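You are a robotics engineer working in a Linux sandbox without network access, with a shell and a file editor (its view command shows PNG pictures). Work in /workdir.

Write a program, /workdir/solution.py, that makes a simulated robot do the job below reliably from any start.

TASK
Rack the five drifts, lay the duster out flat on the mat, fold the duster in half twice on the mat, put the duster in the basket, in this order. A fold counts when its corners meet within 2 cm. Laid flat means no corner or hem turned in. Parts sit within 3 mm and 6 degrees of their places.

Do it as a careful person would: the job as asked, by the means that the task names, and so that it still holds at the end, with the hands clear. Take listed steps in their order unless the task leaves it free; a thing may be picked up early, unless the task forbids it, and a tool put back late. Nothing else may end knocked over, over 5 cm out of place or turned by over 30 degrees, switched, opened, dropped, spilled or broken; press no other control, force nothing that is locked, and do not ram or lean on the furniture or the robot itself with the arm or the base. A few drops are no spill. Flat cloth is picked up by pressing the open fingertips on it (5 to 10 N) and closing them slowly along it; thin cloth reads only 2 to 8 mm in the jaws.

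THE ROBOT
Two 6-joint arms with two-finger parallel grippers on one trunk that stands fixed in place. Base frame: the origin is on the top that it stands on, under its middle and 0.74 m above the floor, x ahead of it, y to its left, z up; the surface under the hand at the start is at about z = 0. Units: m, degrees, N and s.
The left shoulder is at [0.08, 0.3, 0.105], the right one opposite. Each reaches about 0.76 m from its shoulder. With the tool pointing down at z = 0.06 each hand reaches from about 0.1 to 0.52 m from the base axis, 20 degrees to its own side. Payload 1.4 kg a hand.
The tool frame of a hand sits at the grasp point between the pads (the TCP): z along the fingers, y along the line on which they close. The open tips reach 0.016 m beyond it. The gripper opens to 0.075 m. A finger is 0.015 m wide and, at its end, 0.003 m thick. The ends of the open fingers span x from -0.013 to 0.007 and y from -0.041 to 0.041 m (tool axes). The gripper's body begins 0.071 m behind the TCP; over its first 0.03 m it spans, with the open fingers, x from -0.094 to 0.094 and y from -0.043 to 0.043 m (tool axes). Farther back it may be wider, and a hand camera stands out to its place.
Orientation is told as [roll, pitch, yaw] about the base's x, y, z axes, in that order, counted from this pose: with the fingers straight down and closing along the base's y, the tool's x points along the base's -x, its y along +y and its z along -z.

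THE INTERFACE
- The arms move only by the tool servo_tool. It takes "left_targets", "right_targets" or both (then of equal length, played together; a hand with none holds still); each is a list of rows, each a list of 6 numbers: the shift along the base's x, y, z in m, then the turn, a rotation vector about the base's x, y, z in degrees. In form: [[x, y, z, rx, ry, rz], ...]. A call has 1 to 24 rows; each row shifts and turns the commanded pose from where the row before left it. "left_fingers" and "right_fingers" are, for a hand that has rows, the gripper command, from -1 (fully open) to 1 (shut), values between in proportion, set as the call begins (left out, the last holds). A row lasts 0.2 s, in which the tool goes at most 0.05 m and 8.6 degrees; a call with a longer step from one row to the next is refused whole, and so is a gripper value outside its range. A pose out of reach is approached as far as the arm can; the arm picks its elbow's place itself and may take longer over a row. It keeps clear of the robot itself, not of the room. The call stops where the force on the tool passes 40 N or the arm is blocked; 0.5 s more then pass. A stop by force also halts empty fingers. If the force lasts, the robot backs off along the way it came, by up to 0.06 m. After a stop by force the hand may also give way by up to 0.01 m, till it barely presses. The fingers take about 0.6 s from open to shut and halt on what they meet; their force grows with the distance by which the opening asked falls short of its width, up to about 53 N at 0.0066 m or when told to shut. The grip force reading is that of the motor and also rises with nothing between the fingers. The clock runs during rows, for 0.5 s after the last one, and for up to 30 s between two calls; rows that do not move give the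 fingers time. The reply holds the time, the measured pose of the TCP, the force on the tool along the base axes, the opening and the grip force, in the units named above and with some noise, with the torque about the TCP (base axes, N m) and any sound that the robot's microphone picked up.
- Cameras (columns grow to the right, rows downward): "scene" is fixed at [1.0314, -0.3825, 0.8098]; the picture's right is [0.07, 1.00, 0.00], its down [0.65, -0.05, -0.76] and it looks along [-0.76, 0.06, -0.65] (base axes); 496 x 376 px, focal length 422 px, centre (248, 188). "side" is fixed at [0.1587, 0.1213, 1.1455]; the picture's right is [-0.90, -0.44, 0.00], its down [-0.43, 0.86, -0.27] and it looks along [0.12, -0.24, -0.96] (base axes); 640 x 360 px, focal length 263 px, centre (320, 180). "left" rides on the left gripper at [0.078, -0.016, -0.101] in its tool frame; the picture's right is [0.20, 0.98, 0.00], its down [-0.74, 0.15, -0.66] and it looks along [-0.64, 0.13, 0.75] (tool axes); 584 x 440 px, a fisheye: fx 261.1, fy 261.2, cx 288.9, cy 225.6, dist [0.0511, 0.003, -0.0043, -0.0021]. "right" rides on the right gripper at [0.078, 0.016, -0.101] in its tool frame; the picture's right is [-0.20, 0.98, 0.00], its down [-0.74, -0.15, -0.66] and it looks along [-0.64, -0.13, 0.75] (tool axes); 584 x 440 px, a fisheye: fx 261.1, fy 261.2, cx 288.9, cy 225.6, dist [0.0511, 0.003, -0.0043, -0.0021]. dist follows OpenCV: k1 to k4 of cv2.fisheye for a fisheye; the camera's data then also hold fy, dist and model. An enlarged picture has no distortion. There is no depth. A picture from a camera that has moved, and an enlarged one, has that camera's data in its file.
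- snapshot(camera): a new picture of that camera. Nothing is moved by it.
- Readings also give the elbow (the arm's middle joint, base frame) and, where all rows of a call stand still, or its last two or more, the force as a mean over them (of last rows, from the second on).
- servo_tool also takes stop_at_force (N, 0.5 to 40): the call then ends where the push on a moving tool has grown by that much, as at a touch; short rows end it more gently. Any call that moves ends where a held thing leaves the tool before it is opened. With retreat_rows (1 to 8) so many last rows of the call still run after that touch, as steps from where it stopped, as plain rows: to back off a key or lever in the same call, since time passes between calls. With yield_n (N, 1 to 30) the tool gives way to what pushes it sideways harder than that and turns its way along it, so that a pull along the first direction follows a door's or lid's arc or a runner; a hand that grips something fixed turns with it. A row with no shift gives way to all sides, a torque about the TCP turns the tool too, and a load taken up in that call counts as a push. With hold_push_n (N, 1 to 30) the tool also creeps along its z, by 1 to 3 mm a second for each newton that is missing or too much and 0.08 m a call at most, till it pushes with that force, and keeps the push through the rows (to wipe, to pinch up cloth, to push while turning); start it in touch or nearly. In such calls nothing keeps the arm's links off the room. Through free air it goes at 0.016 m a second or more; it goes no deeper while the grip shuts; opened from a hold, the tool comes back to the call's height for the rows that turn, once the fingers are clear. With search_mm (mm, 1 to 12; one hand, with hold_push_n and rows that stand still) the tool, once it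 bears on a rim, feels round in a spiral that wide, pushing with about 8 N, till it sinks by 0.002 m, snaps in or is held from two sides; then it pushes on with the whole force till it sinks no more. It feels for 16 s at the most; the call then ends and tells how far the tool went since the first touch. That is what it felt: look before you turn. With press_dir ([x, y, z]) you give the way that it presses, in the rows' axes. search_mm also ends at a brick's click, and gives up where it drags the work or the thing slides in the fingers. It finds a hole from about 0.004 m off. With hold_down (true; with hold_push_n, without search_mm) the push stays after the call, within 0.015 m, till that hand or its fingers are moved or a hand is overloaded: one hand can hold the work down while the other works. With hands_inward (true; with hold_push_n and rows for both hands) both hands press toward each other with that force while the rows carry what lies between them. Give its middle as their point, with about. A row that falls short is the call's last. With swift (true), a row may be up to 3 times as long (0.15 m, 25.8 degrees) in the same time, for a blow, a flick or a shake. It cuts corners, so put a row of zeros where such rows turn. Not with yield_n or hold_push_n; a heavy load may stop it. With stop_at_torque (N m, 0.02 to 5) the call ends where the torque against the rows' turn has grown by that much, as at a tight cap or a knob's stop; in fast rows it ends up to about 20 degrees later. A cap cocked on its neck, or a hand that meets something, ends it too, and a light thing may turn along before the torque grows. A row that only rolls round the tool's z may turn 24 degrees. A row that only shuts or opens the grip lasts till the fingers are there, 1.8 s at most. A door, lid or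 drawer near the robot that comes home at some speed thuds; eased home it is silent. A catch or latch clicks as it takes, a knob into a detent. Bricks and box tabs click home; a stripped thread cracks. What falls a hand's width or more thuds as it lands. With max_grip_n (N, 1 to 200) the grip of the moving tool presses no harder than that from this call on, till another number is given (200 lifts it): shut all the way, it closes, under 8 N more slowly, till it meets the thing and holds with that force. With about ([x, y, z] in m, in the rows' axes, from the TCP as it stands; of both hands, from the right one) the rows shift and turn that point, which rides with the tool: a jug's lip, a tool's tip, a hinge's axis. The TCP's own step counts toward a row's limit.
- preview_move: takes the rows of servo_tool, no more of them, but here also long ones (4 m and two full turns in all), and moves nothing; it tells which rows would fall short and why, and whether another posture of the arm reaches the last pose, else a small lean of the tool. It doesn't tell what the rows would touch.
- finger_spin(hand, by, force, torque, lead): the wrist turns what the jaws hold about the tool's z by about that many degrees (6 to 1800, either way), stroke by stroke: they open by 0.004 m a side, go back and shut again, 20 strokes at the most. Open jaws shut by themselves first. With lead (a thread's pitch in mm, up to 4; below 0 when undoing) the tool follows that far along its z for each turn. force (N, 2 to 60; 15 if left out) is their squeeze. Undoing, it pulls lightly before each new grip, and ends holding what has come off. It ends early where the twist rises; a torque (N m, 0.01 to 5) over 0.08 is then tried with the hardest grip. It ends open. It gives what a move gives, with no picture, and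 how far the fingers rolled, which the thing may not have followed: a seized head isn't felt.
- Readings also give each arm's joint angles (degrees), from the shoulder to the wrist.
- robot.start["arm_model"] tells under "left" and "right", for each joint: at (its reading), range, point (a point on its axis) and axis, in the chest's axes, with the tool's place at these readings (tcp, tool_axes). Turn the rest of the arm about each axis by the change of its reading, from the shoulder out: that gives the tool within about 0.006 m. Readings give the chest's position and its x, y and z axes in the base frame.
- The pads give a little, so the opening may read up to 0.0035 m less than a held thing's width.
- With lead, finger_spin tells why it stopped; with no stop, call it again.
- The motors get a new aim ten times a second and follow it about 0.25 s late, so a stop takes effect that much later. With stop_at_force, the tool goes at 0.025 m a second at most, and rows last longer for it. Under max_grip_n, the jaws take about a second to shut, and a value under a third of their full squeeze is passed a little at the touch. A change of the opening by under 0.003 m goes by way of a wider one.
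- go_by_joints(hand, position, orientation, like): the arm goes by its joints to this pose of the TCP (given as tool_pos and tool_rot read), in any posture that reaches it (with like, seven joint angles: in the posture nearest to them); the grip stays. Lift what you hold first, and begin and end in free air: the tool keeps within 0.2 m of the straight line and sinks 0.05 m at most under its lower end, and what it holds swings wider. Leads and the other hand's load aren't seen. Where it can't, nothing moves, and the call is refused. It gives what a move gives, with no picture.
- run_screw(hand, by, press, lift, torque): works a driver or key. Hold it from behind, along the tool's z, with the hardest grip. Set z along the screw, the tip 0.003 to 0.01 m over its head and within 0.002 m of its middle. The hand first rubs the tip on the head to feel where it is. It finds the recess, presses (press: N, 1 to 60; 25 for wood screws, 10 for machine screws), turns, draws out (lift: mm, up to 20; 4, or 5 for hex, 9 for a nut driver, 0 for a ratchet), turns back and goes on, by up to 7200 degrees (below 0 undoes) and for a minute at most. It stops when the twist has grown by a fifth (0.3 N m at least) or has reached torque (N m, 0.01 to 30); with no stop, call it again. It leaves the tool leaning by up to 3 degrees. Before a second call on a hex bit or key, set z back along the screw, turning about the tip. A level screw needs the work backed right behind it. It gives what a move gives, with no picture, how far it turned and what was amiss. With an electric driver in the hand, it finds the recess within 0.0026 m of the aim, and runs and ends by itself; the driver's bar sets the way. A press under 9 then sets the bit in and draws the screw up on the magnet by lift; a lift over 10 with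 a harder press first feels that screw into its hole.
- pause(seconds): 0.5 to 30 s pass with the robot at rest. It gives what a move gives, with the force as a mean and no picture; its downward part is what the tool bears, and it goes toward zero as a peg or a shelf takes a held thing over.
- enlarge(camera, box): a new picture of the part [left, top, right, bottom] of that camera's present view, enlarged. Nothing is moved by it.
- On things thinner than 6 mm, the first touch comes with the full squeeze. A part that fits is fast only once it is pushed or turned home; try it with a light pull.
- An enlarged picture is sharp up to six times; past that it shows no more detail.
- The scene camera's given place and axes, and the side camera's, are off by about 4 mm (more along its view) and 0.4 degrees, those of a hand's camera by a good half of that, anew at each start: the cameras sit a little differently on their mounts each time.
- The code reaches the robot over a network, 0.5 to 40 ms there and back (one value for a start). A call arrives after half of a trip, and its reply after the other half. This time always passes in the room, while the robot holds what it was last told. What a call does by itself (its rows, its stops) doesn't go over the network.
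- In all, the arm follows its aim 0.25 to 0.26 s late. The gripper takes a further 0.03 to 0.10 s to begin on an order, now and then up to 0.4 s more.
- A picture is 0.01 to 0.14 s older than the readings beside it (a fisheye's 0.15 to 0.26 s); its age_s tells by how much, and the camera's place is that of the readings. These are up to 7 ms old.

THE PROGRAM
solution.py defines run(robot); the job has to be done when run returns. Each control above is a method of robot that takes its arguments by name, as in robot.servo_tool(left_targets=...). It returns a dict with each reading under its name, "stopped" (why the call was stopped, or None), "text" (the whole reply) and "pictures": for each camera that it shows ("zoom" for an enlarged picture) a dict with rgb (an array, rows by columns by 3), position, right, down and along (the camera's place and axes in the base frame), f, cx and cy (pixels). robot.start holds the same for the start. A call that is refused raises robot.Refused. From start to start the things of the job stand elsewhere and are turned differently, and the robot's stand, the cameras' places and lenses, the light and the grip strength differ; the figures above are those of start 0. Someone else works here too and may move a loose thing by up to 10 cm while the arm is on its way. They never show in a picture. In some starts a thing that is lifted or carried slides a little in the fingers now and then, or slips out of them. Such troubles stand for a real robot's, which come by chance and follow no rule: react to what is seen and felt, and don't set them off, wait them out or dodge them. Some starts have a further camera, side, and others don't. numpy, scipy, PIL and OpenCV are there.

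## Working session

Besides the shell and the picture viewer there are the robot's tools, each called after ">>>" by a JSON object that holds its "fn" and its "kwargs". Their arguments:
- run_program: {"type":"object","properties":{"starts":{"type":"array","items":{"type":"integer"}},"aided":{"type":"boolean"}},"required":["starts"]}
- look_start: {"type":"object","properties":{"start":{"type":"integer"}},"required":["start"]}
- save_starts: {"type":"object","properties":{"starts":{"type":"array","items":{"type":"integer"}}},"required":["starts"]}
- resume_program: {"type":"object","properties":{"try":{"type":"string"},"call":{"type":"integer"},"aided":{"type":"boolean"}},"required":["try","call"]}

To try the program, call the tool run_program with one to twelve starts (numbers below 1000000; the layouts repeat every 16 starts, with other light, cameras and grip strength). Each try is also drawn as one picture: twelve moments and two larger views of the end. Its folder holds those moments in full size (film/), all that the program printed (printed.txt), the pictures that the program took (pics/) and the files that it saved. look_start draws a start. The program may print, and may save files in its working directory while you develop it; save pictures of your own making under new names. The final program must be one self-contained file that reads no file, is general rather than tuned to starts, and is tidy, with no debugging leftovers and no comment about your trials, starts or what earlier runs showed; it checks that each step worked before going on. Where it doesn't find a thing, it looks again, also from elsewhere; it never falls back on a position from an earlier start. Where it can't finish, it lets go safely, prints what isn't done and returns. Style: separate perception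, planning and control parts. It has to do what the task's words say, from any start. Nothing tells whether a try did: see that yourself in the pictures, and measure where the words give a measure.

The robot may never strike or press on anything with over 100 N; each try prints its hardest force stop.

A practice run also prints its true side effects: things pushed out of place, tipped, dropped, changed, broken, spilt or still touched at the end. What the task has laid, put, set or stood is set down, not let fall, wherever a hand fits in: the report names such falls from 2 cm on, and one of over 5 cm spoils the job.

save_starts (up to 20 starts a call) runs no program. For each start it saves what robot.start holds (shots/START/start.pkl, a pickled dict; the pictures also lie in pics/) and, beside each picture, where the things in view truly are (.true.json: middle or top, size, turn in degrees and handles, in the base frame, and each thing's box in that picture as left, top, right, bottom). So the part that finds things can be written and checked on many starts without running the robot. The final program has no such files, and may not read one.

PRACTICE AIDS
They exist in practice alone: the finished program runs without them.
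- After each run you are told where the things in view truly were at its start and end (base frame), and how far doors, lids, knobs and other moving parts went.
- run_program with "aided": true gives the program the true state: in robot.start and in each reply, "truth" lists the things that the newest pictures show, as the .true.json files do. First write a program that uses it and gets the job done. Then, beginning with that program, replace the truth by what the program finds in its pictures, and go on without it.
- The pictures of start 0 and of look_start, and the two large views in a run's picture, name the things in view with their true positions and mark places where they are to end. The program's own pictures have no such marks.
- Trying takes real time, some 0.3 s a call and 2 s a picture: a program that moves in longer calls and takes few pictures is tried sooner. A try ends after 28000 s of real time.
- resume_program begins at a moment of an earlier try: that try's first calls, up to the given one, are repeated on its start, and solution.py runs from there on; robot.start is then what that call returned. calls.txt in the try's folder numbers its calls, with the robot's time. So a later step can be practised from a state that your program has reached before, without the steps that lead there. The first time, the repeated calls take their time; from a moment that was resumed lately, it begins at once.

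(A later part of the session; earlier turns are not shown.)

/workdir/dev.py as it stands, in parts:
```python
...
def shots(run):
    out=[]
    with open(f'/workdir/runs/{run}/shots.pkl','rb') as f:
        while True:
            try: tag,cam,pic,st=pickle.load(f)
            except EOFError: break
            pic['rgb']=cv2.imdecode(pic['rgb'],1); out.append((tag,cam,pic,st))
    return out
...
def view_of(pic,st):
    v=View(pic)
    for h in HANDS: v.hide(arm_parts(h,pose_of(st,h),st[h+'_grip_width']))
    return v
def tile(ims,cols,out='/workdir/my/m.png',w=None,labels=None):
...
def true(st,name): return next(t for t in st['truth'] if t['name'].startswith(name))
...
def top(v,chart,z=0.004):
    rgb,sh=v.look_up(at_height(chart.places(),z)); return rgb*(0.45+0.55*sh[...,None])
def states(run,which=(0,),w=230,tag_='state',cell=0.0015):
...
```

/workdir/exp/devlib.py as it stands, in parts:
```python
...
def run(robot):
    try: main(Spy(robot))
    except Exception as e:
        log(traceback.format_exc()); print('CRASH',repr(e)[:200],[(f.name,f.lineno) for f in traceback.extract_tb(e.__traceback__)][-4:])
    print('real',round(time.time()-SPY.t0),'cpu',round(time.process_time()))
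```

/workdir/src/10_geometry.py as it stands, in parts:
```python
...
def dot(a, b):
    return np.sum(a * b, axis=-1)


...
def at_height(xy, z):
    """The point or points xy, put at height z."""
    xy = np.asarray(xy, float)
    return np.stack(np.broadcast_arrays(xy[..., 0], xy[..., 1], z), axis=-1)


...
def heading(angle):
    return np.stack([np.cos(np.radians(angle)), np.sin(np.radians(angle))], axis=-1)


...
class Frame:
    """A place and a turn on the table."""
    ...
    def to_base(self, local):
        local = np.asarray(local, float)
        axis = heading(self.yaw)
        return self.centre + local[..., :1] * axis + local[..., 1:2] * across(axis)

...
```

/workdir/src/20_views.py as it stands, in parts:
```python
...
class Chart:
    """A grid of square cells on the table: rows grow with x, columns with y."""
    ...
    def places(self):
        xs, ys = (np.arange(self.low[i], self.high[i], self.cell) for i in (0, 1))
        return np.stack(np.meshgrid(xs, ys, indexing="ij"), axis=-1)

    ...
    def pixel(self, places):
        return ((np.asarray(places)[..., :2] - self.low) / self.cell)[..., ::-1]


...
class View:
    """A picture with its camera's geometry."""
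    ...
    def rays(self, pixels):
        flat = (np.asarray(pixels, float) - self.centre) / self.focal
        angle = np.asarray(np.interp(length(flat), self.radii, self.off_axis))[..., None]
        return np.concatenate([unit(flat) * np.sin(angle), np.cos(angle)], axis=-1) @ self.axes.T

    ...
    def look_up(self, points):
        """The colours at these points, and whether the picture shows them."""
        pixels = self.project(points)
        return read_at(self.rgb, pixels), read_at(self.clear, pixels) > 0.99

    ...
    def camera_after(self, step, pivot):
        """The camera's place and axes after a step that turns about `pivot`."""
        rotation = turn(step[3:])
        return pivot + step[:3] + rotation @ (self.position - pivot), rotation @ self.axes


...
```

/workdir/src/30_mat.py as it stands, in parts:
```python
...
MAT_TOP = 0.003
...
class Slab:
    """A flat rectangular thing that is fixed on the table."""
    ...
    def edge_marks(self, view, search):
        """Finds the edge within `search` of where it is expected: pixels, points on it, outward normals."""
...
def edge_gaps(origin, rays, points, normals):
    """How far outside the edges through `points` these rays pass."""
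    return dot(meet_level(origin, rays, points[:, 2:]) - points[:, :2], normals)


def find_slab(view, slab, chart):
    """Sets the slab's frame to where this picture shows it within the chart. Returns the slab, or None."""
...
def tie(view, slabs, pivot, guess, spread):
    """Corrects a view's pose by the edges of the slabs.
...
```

```bash
cd /workdir; cat exp/devlib.py dev.py fake.py exp/e12.py; ls runs; ls runs/016_start18* | head -30; du -sh runs; df -h . | tail -1
```

```text
# ---------------- development only ----------------
import pickle, time, traceback
np.set_printoptions(suppress=True,linewidth=200,precision=3)
_LOG=open('log.txt','w')
def log(*a): print(f'[{SPY.t:.0f}s #{SPY.n}]',*a,file=_LOG,flush=True)
class Spy:
    def __init__(s,robot):
        global SPY; SPY=s
        s.r=robot; s.Refused=robot.Refused; s.start=dict(robot.start); s.t=0; s.n=0; s.truth={}; s.last={}; s.t0=time.time()
        s.see(s.start)
        if 'left_tool_pos' not in s.start: s.start.update({k:v for k,v in s.pause(seconds=0.5).items() if k!='pictures'})
        s.start['pictures']=dict(s.start.get('pictures') or {}); s.start['pictures'].pop('zoom',None)
        if 'scene' not in s.start['pictures']:
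            for c in ('scene','side'): s.start['pictures'].update(s.snapshot(camera=c)['pictures'])
    def see(s,r):
        s.t=r.get('time_s',s.t); s.last.update({k:v for k,v in r.items() if k!='pictures'})
        for t in r.get('truth') or []: s.truth[t['name']]=t
    def __getattr__(s,name):
        def f(**k):
            r=getattr(s.r,name)(**k); s.n+=1; s.see(r)
            if r.get('stopped'): log('  STOPPED:',r['stopped'])
            for l in r['text'].split('\n'):
                if not l.startswith(('left_','right_','time_s','chest','taken','left joints','right joints','stops so','stopped in')) and 'times;' not in l: log('  txt:',l[:200])
            return r
        return f
def pack(v):
    d=dict(v.__dict__); d['rgb']=cv2.imencode('.png',v.rgb.astype(np.uint8))[1]; d['clear']=cv2.imencode('.png',v.clear)[1]; return d
def keep(tag,views,**extra):
    with open('views.pkl','ab') as f: pickle.dump((tag,SPY.n,[pack(v) for v in views],dict(SPY.truth),extra),f)
def cloth_truth(tag=''):
    t=SPY.truth.get('duster')
    if t: log(tag,'TRUE',t['own_corners'],t['lies_open'],t['top_z']); return np.array(t['own_corners'])
def show(rig,h,tag=''):
    log(tag,h,rig.pose(h).at(TIP),'w',rig.opening(h),'F',SPY.last.get(h+'_wrist_force'),'g',SPY.last.get(h+'_grasp_force'))
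def run(robot):
    try: main(Spy(robot))
    except Exception as e:
        log(traceback.format_exc()); print('CRASH',repr(e)[:200],[(f.name,f.lineno) for f in traceback.extract_tb(e.__traceback__)][-4:])
    print('real',round(time.time()-SPY.t0),'cpu',round(time.process_time()))
"""offline helpers"""
import glob,pickle,sys,json,time
for _f in sorted(glob.glob('/workdir/src/*.py')): exec(compile(open(_f).read(),_f,'exec'))
np.set_printoptions(suppress=True,linewidth=200,precision=4)
def shots(run):
    out=[]
    with open(f'/workdir/runs/{run}/shots.pkl','rb') as f:
        while True:
            try: tag,cam,pic,st=pickle.load(f)
            except EOFError: break
            pic['rgb']=cv2.imdecode(pic['rgb'],1); out.append((tag,cam,pic,st))
    return out
def pose_of(st,h): return Pose(np.array(st[h+'_tool_pos']),Rotation.from_euler('xyz',st[h+'_tool_rot'],degrees=True).as_matrix()@FINGERS_DOWN)
def view_of(pic,st):
    v=View(pic)
    for h in HANDS: v.hide(arm_parts(h,pose_of(st,h),st[h+'_grip_width']))
    return v
def tile(ims,cols,out='/workdir/my/m.png',w=None,labels=None):
    ims=[np.ascontiguousarray(np.clip(i,0,255).astype(np.uint8)) for i in ims]
    ims=[np.dstack([i]*3) if i.ndim==2 else i for i in ims]
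    if w: ims=[cv2.resize(i,(w,i.shape[0]*w//i.shape[1]),interpolation=cv2.INTER_AREA) for i in ims]
    if labels:
        for i,l in zip(ims,labels): cv2.putText(i,str(l),(2,11),0,0.4,(0,0,0),2); cv2.putText(i,str(l),(2,11),0,0.4,(255,255,255),1)
    H=max(i.shape[0] for i in ims);W=max(i.shape[1] for i in ims)
    ims=[np.pad(i,((0,H-i.shape[0]),(0,W-i.shape[1]),(0,0))) for i in ims]
    while len(ims)%cols: ims.append(ims[0]*0)
    cv2.imwrite(out,np.vstack([np.hstack(ims[i:i+cols]) for i in range(0,len(ims),cols)])[:,:,::-1])
def true(st,name): return next(t for t in st['truth'] if t['name'].startswith(name))
def kept(run):
    out=[]
    with open(f'/workdir/runs/{run}/views.pkl','rb') as f:
        while True:
            try: tag,n,vs,truth,extra=pickle.load(f)
            except EOFError: break
            out.append((tag,n,vs,truth,extra))
    return out
def unpack(d):
    v=View.__new__(View); v.__dict__.update(d); v.rgb=cv2.imdecode(d['rgb'],1).astype(np.float32); v.clear=cv2.imdecode(d['clear'],0); return v
def top(v,chart,z=0.004):
    rgb,sh=v.look_up(at_height(chart.places(),z)); return rgb*(0.45+0.55*sh[...,None])
def states(run,which=(0,),w=230,tag_='state',cell=0.0015):
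    ims=[];lab=[]
    for tag,n,vs,truth,ex in kept(run):
        if tag!=tag_: continue
        c=ex['mat']['centre']; ch=Chart(c-[0.17,0.27],c+[0.28,0.3],cell)
        for k in which:
            im=np.ascontiguousarray(top(unpack(vs[k]),ch))
            for i,p in enumerate(truth.get('duster',{}).get('own_corners',[])): cv2.putText(im,str(i),tuple((ch.pixel(p)+[-6,6]).astype(int).tolist()),0,0.6,(0,160,255),2)
            ims.append(im); lab.append(f'{run[9:]} #{n} {truth.get("duster",{}).get("lies_open","")}')
    return ims,lab
"""kinematic stand-in for the robot: catches crashes before a real run"""
import sys,pickle,os,time,numpy as np
os.makedirs('/tmp/fk',exist_ok=True); os.chdir('/tmp/fk')
exec(compile(open('/workdir/solution.py').read(),'/workdir/solution.py','exec'))
class Fake:
    class Refused(Exception): pass
    def __init__(s,n):
        import json
        s.start=pickle.load(open(f'/workdir/shots/{n}/start.pkl','rb')); s.start['truth']=json.load(open(f'/workdir/shots/{n}/pics/000_scene.true.json'))['things']; s.st=dict(s.start); s.st['text']='time_s'; s.calls=0
    def servo_tool(s,**k):
        s.calls+=1
        for h in HANDS:
            if h+'_targets' not in k: continue
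            rows=np.array(k[h+'_targets']); assert len(rows)<=24 and length(rows[:,:3]).max()<=0.05*(3 if k.get("swift") else 1) and length(rows[:,3:]).max()<=8.6,rows
            P=Pose(np.array(s.st[h+'_tool_pos']),Rotation.from_euler('xyz',s.st[h+'_tool_rot'],degrees=True).as_matrix())
            for r in rows: P=P.changed(r)
            s.st[h+'_tool_pos']=P.position.tolist(); s.st[h+'_tool_rot']=Rotation.from_matrix(P.axes).as_euler('xyz',degrees=True).tolist()
            if h+'_fingers' in k: s.st[h+'_grip_width']=max(0.002,(1-k[h+'_fingers'])*0.0375); s.st[h+'_grasp_force']=50
        s.st['time_s']+=0.2*len(rows)+0.5
        return dict(s.st)
    def pause(s,seconds): return dict(s.st)
    def snapshot(s,camera): return dict(text='time_s',stopped=None,pictures={camera:s.start['pictures'][camera]})
    def enlarge(s,camera,box): return dict(text='time_s',stopped=None,pictures={'zoom':s.start['pictures'][camera]})
f=Fake(int(sys.argv[1]) if len(sys.argv)>1 else 0)
if len(sys.argv)>2: exec(sys.argv[2])
run(f); print('calls',f.calls,'time',f.st['time_s'])
def tipzoom(rig,h,r=0.045):
    v=View(rig.robot.start['pictures'][h]) if False else None
    pic=rig.robot.enlarge(camera=h,box=[199,125,379,261])['pictures']['zoom']; return View(pic)
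def main(robot):
    x=X(robot); rig=x.rig; C=x.state(); c=C[:,:2].mean(0); FL,FR,NL=[x.near(c+d) for d in ([.15,.15],[.15,-.15],[-.15,.15])]
    plan=[(LEFT,FL,.05,.02,0,30),(LEFT,FL,.06,.035,0,30),(LEFT,FL,.075,.03,0,30),(LEFT,FL,.075,.043,0,30),(LEFT,NL,.05,.025,90,10),(LEFT,NL,.06,.025,90,10),(LEFT,NL,.06,.035,90,10),
          (RIGHT,FR,.04,.02,90,0),(RIGHT,FR,.055,.02,90,0),(RIGHT,FR,.05,.03,90,0),(RIGHT,FR,.05,.03,90,25),(RIGHT,FR,.05,.02,0,0),(RIGHT,FR,.04,.0,0,0),(RIGHT,FR,.05,.03,0,0),
          (RIGHT,FL,.04,.02,90,25),(RIGHT,FL,.04,.02,90,-12)]
    for k,(h,i,w,d,phi,lean) in enumerate(plan):
        park(rig,[OTHER[h]]); C=np.array(SPY.truth['duster']['own_corners']); U=unit(c-C[i,:2]); spot=C[i,:2]+d*U; b=arm_bearing(h,spot)
        yaw=b+wrap(bearing(U)+phi-90-b,180); p=Pose.placing(TIP,at_height(spot,0.005+0.006*abs(np.sin(np.radians(lean)))),attitude(yaw,lean))
        rig.travel({h:within_reach(h,p.moved(0.045*UP))},opening=w); rig.look(h)
        rig.line({h:p.moved(0.015*UP)},free=False); rig.line({h:p.moved(-0.004*UP)},speed=CREEP,free=False); rig.hold([h],5,hold_push_n=8,press_dir=[0,0,-1]); z=[tipzoom(rig,h)]
        rig.hold([h],3,opening=w*0.4,hold_push_n=8,press_dir=[0,0,-1]); z.append(tipzoom(rig,h))
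        rig.hold([h],3,opening=0,hold_push_n=8,press_dir=[0,0,-1]); z.append(tipzoom(rig,h)); w0=rig.opening(h),SPY.last[h+'_grasp_force']
        rig.line({h:p.moved(0.045*UP+at_height(0.015*U,0))},free=False); z.append(tipzoom(rig,h)); z.append(rig.look_closer('scene',p.at(TIP)+0.02*UP,0.05))
        log('PINCH',k,h,w,d,phi,lean,'shut',w0,'lifted',rig.opening(h),SPY.last[h+'_grasp_force'])
        rig.line({h:p.moved(0.01*UP)},free=False); rig.line({h:p.moved(-0.002*UP)},speed=CREEP,free=False); rig.hold([h],2,opening=w); rig.line({h:p.moved(0.07*UP)},free=False)
        z.append(rig.look_closer('scene',p.at(TIP)+0.02*UP,0.05)); log('  REL',(1000*(np.array(SPY.truth['duster']['own_corners'])[i]-C[i])).round())
        keep('z',z,name=f'{k} {h[0]} w{w} d{d} p{phi} l{lean}')
002_start0
003_start0
004_start0
004_start1
004_start14
004_start5
005_start14
006_start14
007_start14
008_start0
008_start1
008_start10
008_start7
009_start1
009_start11
009_start3
009_start6
010_start1
010_start3
010_start5
011_start1
012_start0
012_start1
012_start2
012_start3
012_start4
012_start5
012_start6
012_start7
013_start16
013_start17
013_start18
013_start19
013_start20
013_start21
013_start22
013_start23
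014_start18
015_start24
015_start25
015_start26
015_start27
015_start28
015_start29
015_start30
015_start31
016_start18
calls.txt
film
film.png
log.txt
pics
printed.txt
solution.py
views.pkl
1.3G	runs
/dev/vda        252G  2.9G   79G   4% /
```

View /workdir/start0/pics/000_scene.png

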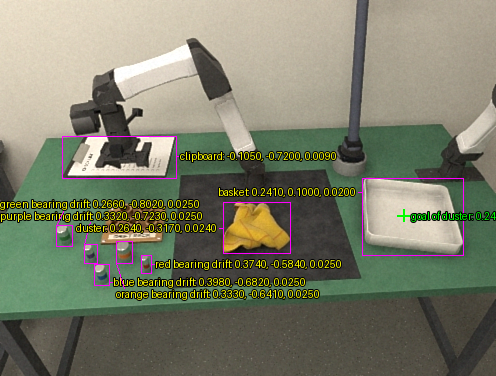

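```bash
cd /workdir; python3 - <<E
from dev import *
ims,lab=states('013_start18',which=(0,1,2))
print(len(ims))
tile(ims[:24],6,w=250,labels=lab[:24])
E
```

```text
Traceback (most recent call last):
  File "<stdin>", line 2, in <module>
  File "/workdir/dev.py", line 47, in states
    im=np.ascontiguousarray(top(unpack(vs[k]),ch))
                                       ~~^^^
IndexError: list index out of range
```

View /workdir/my/m.png

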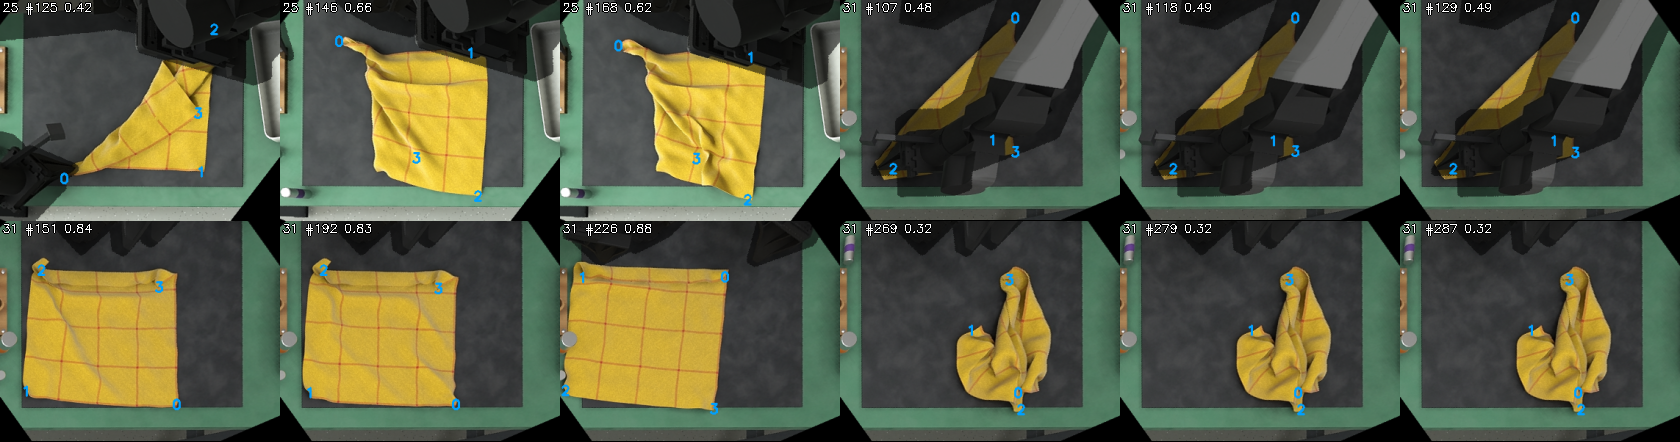

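```bash
cd /workdir; python3 - <<E
from dev import *
ims=[];lab=[]
for r in ['013_start%d'%i for i in range(16,24)]:
    a,b=states(r); ims+=a[:7]+[a[0]*0]*(7-len(a[:7])); lab+=b[:7]+['']*(7-len(a[:7]))
tile(ims,7,w=220,labels=lab)
E
```

```text
(no output)
```

View /workdir/my/m.png

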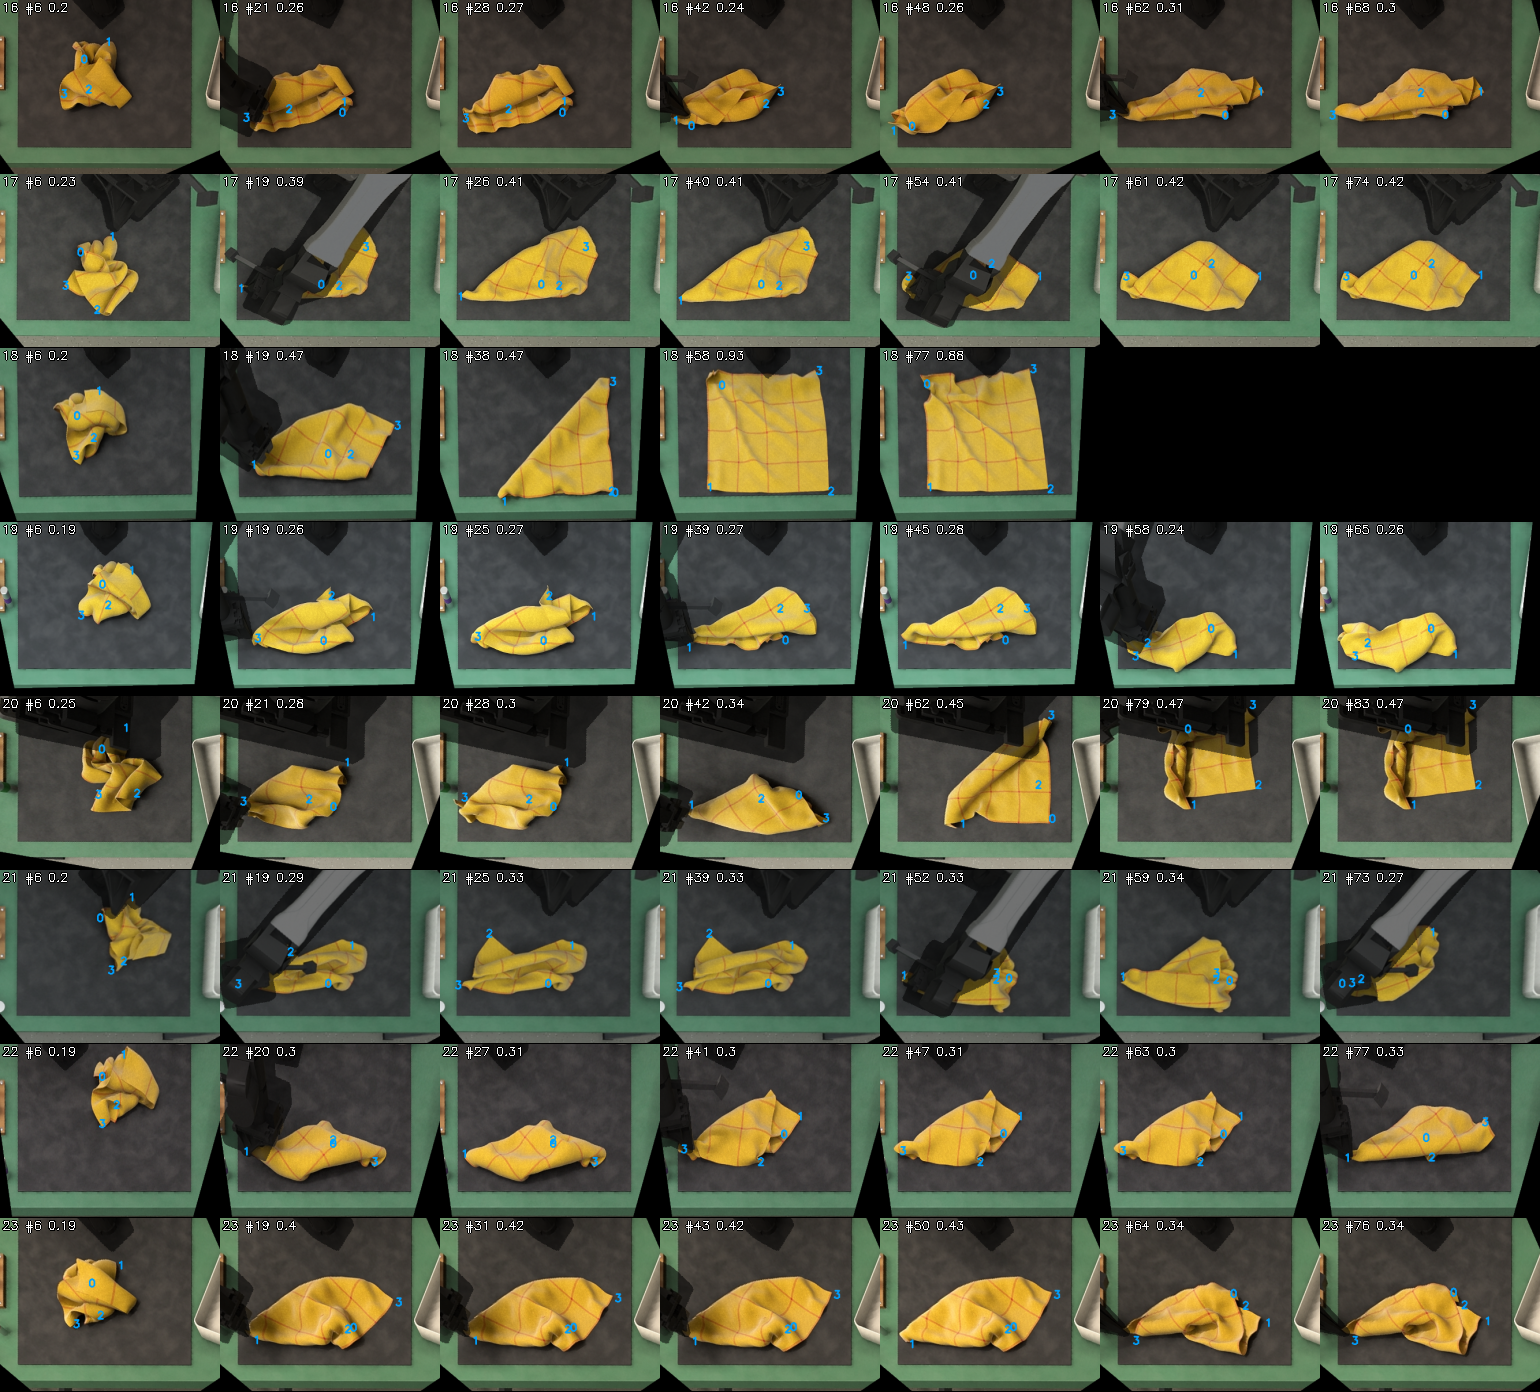

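```bash
cd /workdir; python3 - <<E
from dev import *
for r in ('009_start1','009_start3'):
    s=shots(r); print([(t,c) for t,c,p,st in s if t not in('rand',)])
s=shots('009_start1')
ims=[p['rgb'] for t,c,p,st in s if t in('rack','rackzoom','drifts')]
tile(ims[:9],3,w=500)
print([t for t in s[-1][3]['truth'] if 'drift' in t['name']][:2])
E
python3 -c "
import json;d=json.load(open('/workdir/shots/0/pics/000_scene.true.json'));print(d.keys());print([t for t in d['things'] if 'drift' in t['name']][0]);print({k:v for k,v in d.items() if k!='things'})"
```

```text
[('park', 'right'), ('park', 'left'), ('mat', 'scene'), ('drifts', 'scene'), ('rack', 'scene'), ('mat', 'side'), ('drifts', 'side'), ('rack', 'side'), ('rack', 'right'), ('rackzoom', 'right'), ('rack', 'right'), ('rackzoom', 'right'), ('rack', 'right'), ('rackzoom', 'right'), ('rack', 'right'), ('rackzoom', 'right'), ('rack', 'right'), ('rackzoom', 'right'), ('rack', 'right'), ('rackzoom', 'right')]
[('park', 'right'), ('park', 'left'), ('mat', 'scene'), ('drifts', 'scene'), ('rack', 'scene'), ('mat', 'side'), ('drifts', 'side'), ('rack', 'side'), ('rack', 'right'), ('rackzoom', 'right'), ('rack', 'right'), ('rackzoom', 'right'), ('rack', 'right'), ('rackzoom', 'right'), ('rack', 'right'), ('rackzoom', 'right'), ('rack', 'right'), ('rackzoom', 'right'), ('rack', 'right'), ('rackzoom', 'right')]
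[{'name': 'red bearing drift', 'centre': [0.152, -0.767, 0.025], 'size': [0.016, 0.016, 0.05], 'yaw': -18.0, 'tilt': 0, 'foot_top_z': [0.0, 0.05]}, {'name': 'purple bearing drift', 'centre': [0.293, -0.684, 0.025], 'size': [0.019, 0.019, 0.05], 'yaw': -36.0, 'tilt': 0, 'foot_top_z': [0.0, 0.05]}]
dict_keys(['time_s', 'things'])
{'name': 'red bearing drift', 'centre': [0.374, -0.584, 0.025], 'size': [0.016, 0.016, 0.05], 'yaw': 97.0, 'tilt': 0, 'foot_top_z': [0.0, 0.05], 'box': [141, 255, 151, 273]}
{'time_s': 0.0}
```

View /workdir/my/m.png

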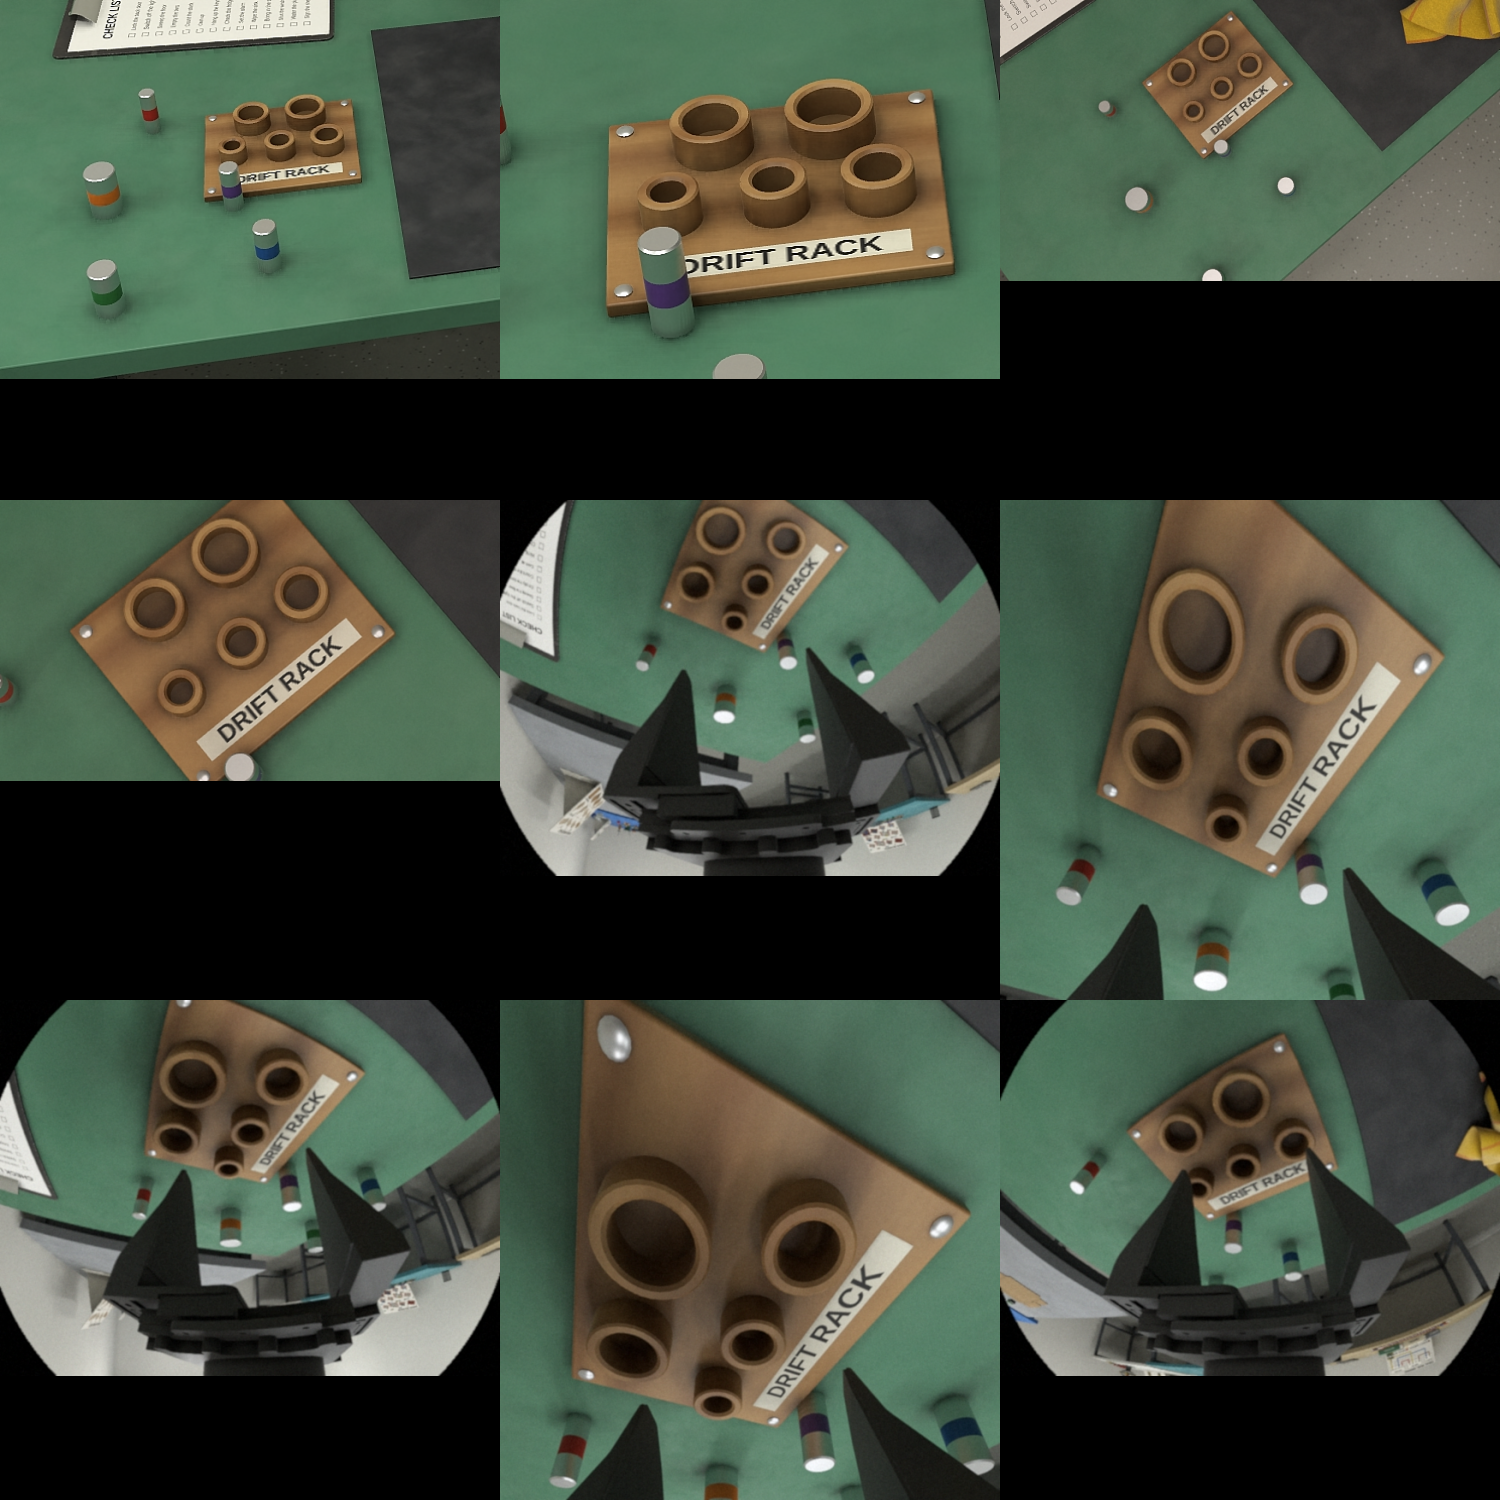

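```bash
cd /workdir; python3 - <<E
from dev import *
ims=[];lab=[]
for n in range(16):
    st=pickle.load(open(f'shots/{n}/start.pkl','rb')); T=json.load(open(f'shots/{n}/pics/000_scene.true.json'))['things']
    my=-0.2 if n in (6,12,14,15) else -0.3
    ch=Chart(np.array([0.05,my-0.62]),np.array([0.52,my-0.1]),0.0014)
    cam='side' if 'side' in st['pictures'] and n%2==2 else 'scene'
    im=np.ascontiguousarray(top(View(st['pictures'][cam]),ch,0.025))
    for t in T:
        if 'drift' in t['name']: cv2.circle(im,tuple(ch.pixel(t['centre']).astype(int).tolist()),int(t['size'][0]/2/ch.cell),(255,255,255),1)
    ims.append(im); lab.append(str(n)+(' side' if 'side' in st['pictures'] else ''))
    print(n,[(t['name'][:3],t['size'][0]) for t in T if 'drift' in t['name']], [t['name'] for t in T if 'drift' not in t['name']])
tile(ims,4,labels=lab)
E
```

```text
0 [('red', 0.016), ('pur', 0.019), ('blu', 0.022), ('gre', 0.026), ('ora', 0.03)] ['duster', 'mat', 'cloth basket', 'clipboard', 'basket']
1 [('red', 0.016), ('pur', 0.019), ('blu', 0.022), ('gre', 0.026), ('ora', 0.03)] ['duster', 'mat', 'cloth basket', 'basket']
2 [('red', 0.016), ('pur', 0.019), ('blu', 0.022), ('gre', 0.026), ('ora', 0.03)] ['duster', 'mat', 'cloth basket', 'basket', 'clipboard']
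3 [('red', 0.016), ('pur', 0.019), ('blu', 0.022), ('gre', 0.026), ('ora', 0.03)] ['duster', 'mat', 'cloth basket', 'basket']
4 [('red', 0.016), ('pur', 0.019), ('blu', 0.022), ('gre', 0.026), ('ora', 0.03)] ['duster', 'mat', 'cloth basket', 'clipboard', 'basket']
5 [('red', 0.016), ('pur', 0.019), ('blu', 0.022), ('gre', 0.026), ('ora', 0.03)] ['duster', 'mat', 'cloth basket', 'basket']
6 [('red', 0.016), ('pur', 0.019), ('blu', 0.022), ('gre', 0.026), ('ora', 0.03)] ['duster', 'mat', 'cloth basket', 'basket', 'clipboard']
7 [('red', 0.016), ('pur', 0.019), ('blu', 0.022), ('gre', 0.026), ('ora', 0.03)] ['duster', 'mat', 'cloth basket', 'basket', 'clipboard']
8 [('red', 0.016), ('pur', 0.019), ('blu', 0.022), ('gre', 0.026), ('ora', 0.03)] ['duster', 'mat', 'cloth basket', 'basket', 'clipboard']
9 [('red', 0.016), ('pur', 0.019), ('blu', 0.022), ('gre', 0.026), ('ora', 0.03)] ['duster', 'mat', 'cloth basket', 'clipboard', 'basket']
10 [('red', 0.016), ('pur', 0.019), ('blu', 0.022), ('gre', 0.026), ('ora', 0.03)] ['duster', 'mat', 'cloth basket', 'basket', 'clipboard']
11 [('red', 0.016), ('pur', 0.019), ('blu', 0.022), ('gre', 0.026), ('ora', 0.03)] ['duster', 'mat', 'cloth basket', 'clipboard', 'basket']
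12 [('red', 0.016), ('pur', 0.019), ('blu', 0.022), ('gre', 0.026), ('ora', 0.03)] ['duster', 'mat', 'cloth basket', 'basket', 'clipboard']
13 [('red', 0.016), ('pur', 0.019), ('blu', 0.022), ('gre', 0.026), ('ora', 0.03)] ['duster', 'mat', 'cloth basket', 'basket']
14 [('red', 0.016), ('pur', 0.019), ('blu', 0.022), ('gre', 0.026), ('ora', 0.03)] ['duster', 'mat', 'cloth basket', 'basket', 'clipboard']
15 [('red', 0.016), ('pur', 0.019), ('blu', 0.022), ('gre', 0.026), ('ora', 0.03)] ['duster', 'mat', 'cloth basket', 'basket', 'clipboard']
```

View /workdir/my/m.png

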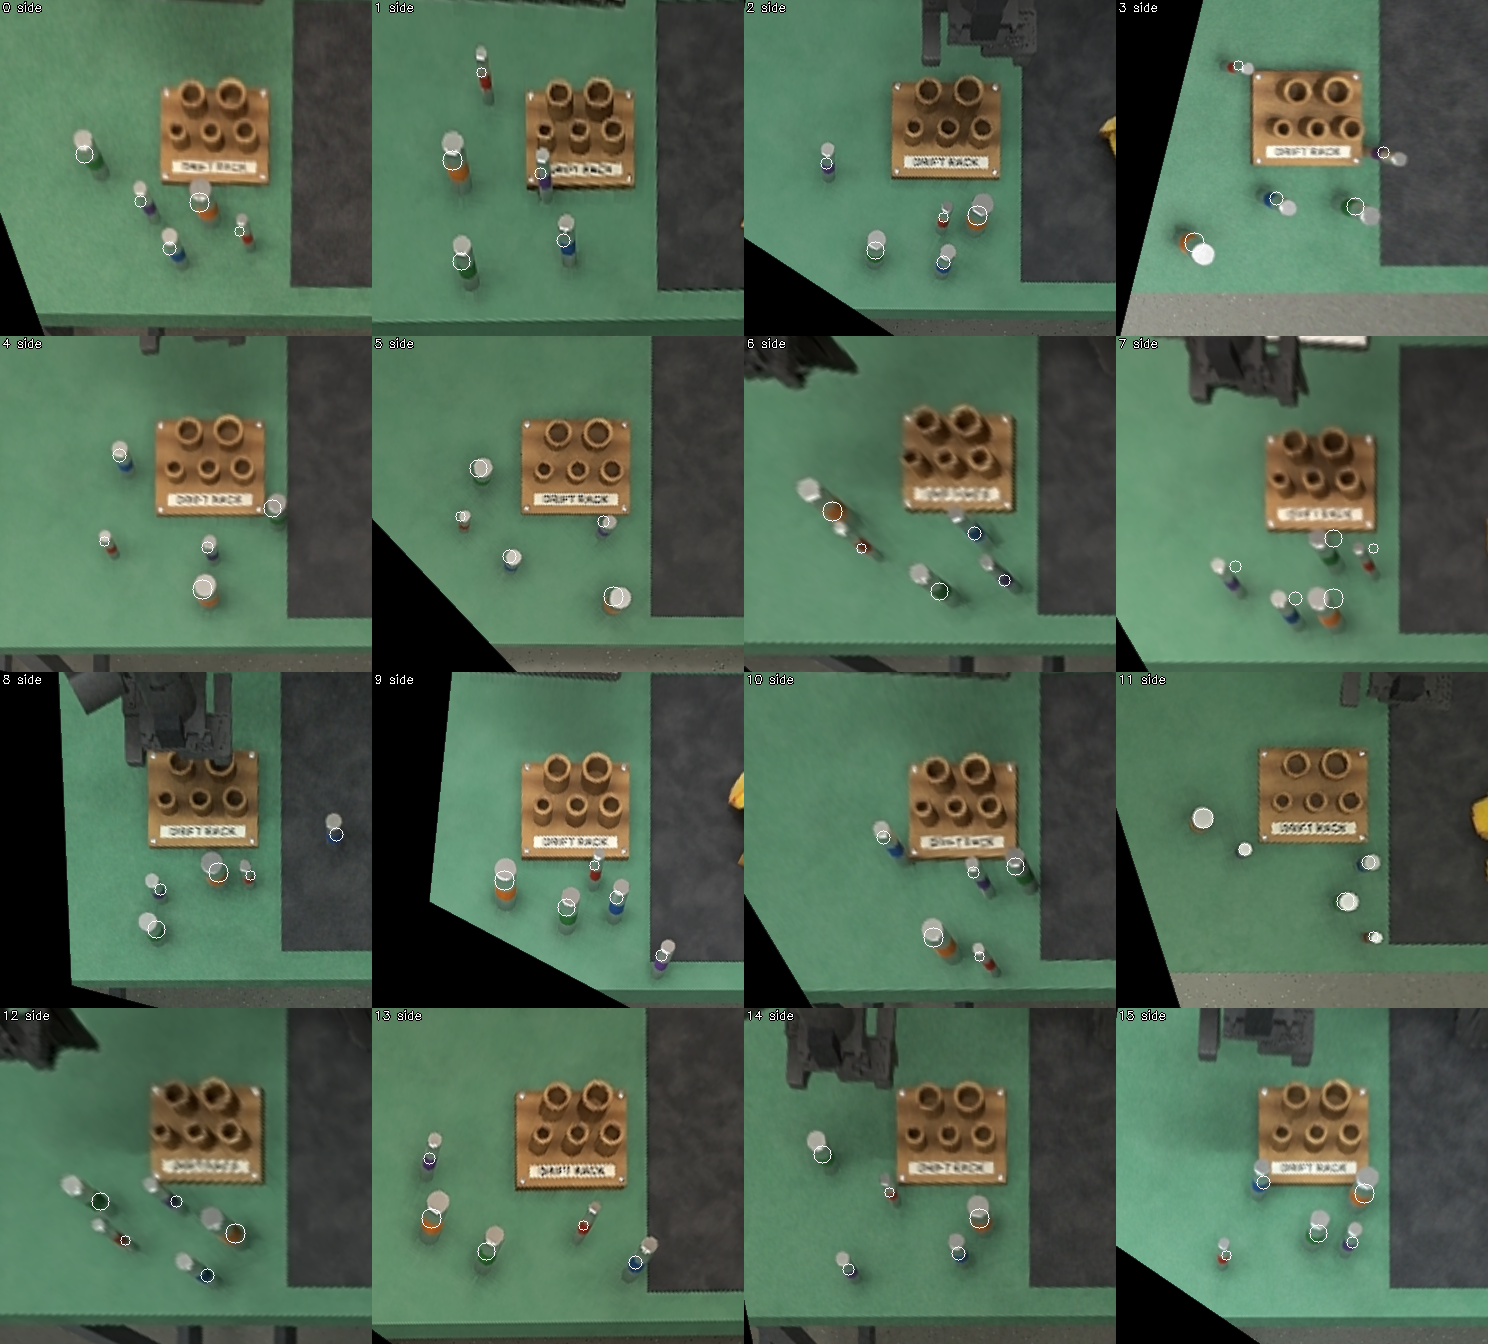

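```bash
cd /workdir; cat > /tmp/rk.py <<E
from dev import *
def fixed_views(run):
    s=shots(run); st=s[-1][3]; out={}
    T=json.load(open(f'shots/{run[9:]}/pics/000_scene.true.json'))['things']; m=next(t for t in T if t['name']=='mat')
    mat=Slab(np.array([0.42,0.45]),MAT_TOP,is_grey,Frame(np.array((m.get('centre') or m.get('top'))[:2]),0.0))
    for cam in ('scene','side'):
        v={t:view_of(p,st_) for t,c,p,st_ in s if c==cam}
        p0=v['mat'].position.copy()
        step,_=tie(v['mat'],[mat],p0,np.zeros(6),np.diag(np.repeat([0.006,1.1],3)**2))
        for t in ('rack','drifts'): v[t].position,v[t].axes=v[t].camera_after(step,p0)
        out[cam]=v
    return mat,out,s,T
E
python3 - <<E
exec(open('/tmp/rk.py').read())
print(json.load(open('shots/1/pics/000_scene.true.json'))['things'][6])
E
```

```text
{'name': 'mat', 'top': [0.22, -0.3, 0.003], 'size': [0.444, 0.414], 'yaw': 90.0}
```

```bash
cd /workdir; python3 - <<E
exec(open('/tmp/rk.py').read())
ims=[];lab=[]
for run in ['009_start1','009_start3','009_start6','009_start11']:
    mat,V,s,T=fixed_views(run)
    for cam in ('scene','side'):
        v=V[cam]['rack']; rack=Slab(np.array([0.135,0.152]),0.008,is_wood)
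        find_slab(v,rack,Chart(mat.frame.centre+[-0.15,-0.5],mat.frame.centre+[0.15,-0.22],0.002))
        px,pts,nr=rack.edge_marks(v,0.005); g=edge_gaps(v.position,v.rays(px),pts,nr)
        print(run,cam,v.position.round(2),rack.frame,[round(1000*np.median(g[dot(nr,heading(a))>0.9]),1) for a in (0,90,180,270)])
        ch=Chart(np.array([-0.08,-0.09]),np.array([0.08,0.09]),0.0005)
        rgb,sh=v.look_up(at_height(rack.frame.to_base(ch.places()),0.028)); ims.append(rgb); lab.append(run[9:]+cam)
tile(ims,4,labels=lab)
E
```

```text
009_start1 scene [ 1.4  -0.57  0.92] Frame(centre=array([ 0.214 , -0.6354]), yaw=np.float64(0.09511264278775941)) [np.float64(0.7), np.float64(2.0), np.float64(-1.0), np.float64(2.0)]
009_start1 side [ 0.56 -0.67  1.5 ] Frame(centre=array([ 0.2148, -0.6356]), yaw=np.float64(0.5026590093718749)) [np.float64(0.2), np.float64(2.0), np.float64(0.2), np.float64(1.9)]
009_start3 scene [ 0.1  -1.19  0.68] Frame(centre=array([ 0.2154, -0.6367]), yaw=np.float64(-0.047576048211778306)) [np.float64(0.3), np.float64(1.7), np.float64(0.4), np.float64(1.7)]
009_start3 side [ 0.55 -0.55  1.53] Frame(centre=array([ 0.2149, -0.6373]), yaw=np.float64(0.1660908571914041)) [np.float64(0.8), np.float64(3.5), np.float64(0.6), np.float64(1.5)]
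009_start6 scene [1.   0.22 0.79] Frame(centre=array([ 0.2116, -0.5512]), yaw=np.float64(-89.7875629956787)) [np.float64(-4.8), np.float64(nan), np.float64(-1.7), np.float64(-4.8)]
009_start6 side [0.41 0.21 1.15] Frame(centre=array([ 0.2154, -0.5375]), yaw=np.float64(-0.18169876817873518)) [np.float64(-0.2), np.float64(0.2), np.float64(-1.0), np.float64(-0.1)]
009_start11 scene [ 0.42 -0.9   0.97] Frame(centre=array([ 0.2147, -0.6352]), yaw=np.float64(0.25647170736279123)) [np.float64(0.1), np.float64(1.2), np.float64(0.1), np.float64(1.6)]
009_start11 side [0.6  0.12 1.46] Frame(centre=array([ 0.2147, -0.6376]), yaw=np.float64(0.006248187504237805)) [np.float64(0.1), np.float64(0.1), np.float64(0.0), np.float64(0.1)]
numpy/_core/fromnumeric.py:3860: RuntimeWarning: Mean of empty slice.
  return _methods._mean(a, axis=axis, dtype=dtype,
numpy/_core/_methods.py:144: RuntimeWarning: invalid value encountered in scalar divide
  ret = ret.dtype.type(ret / rcount)
```

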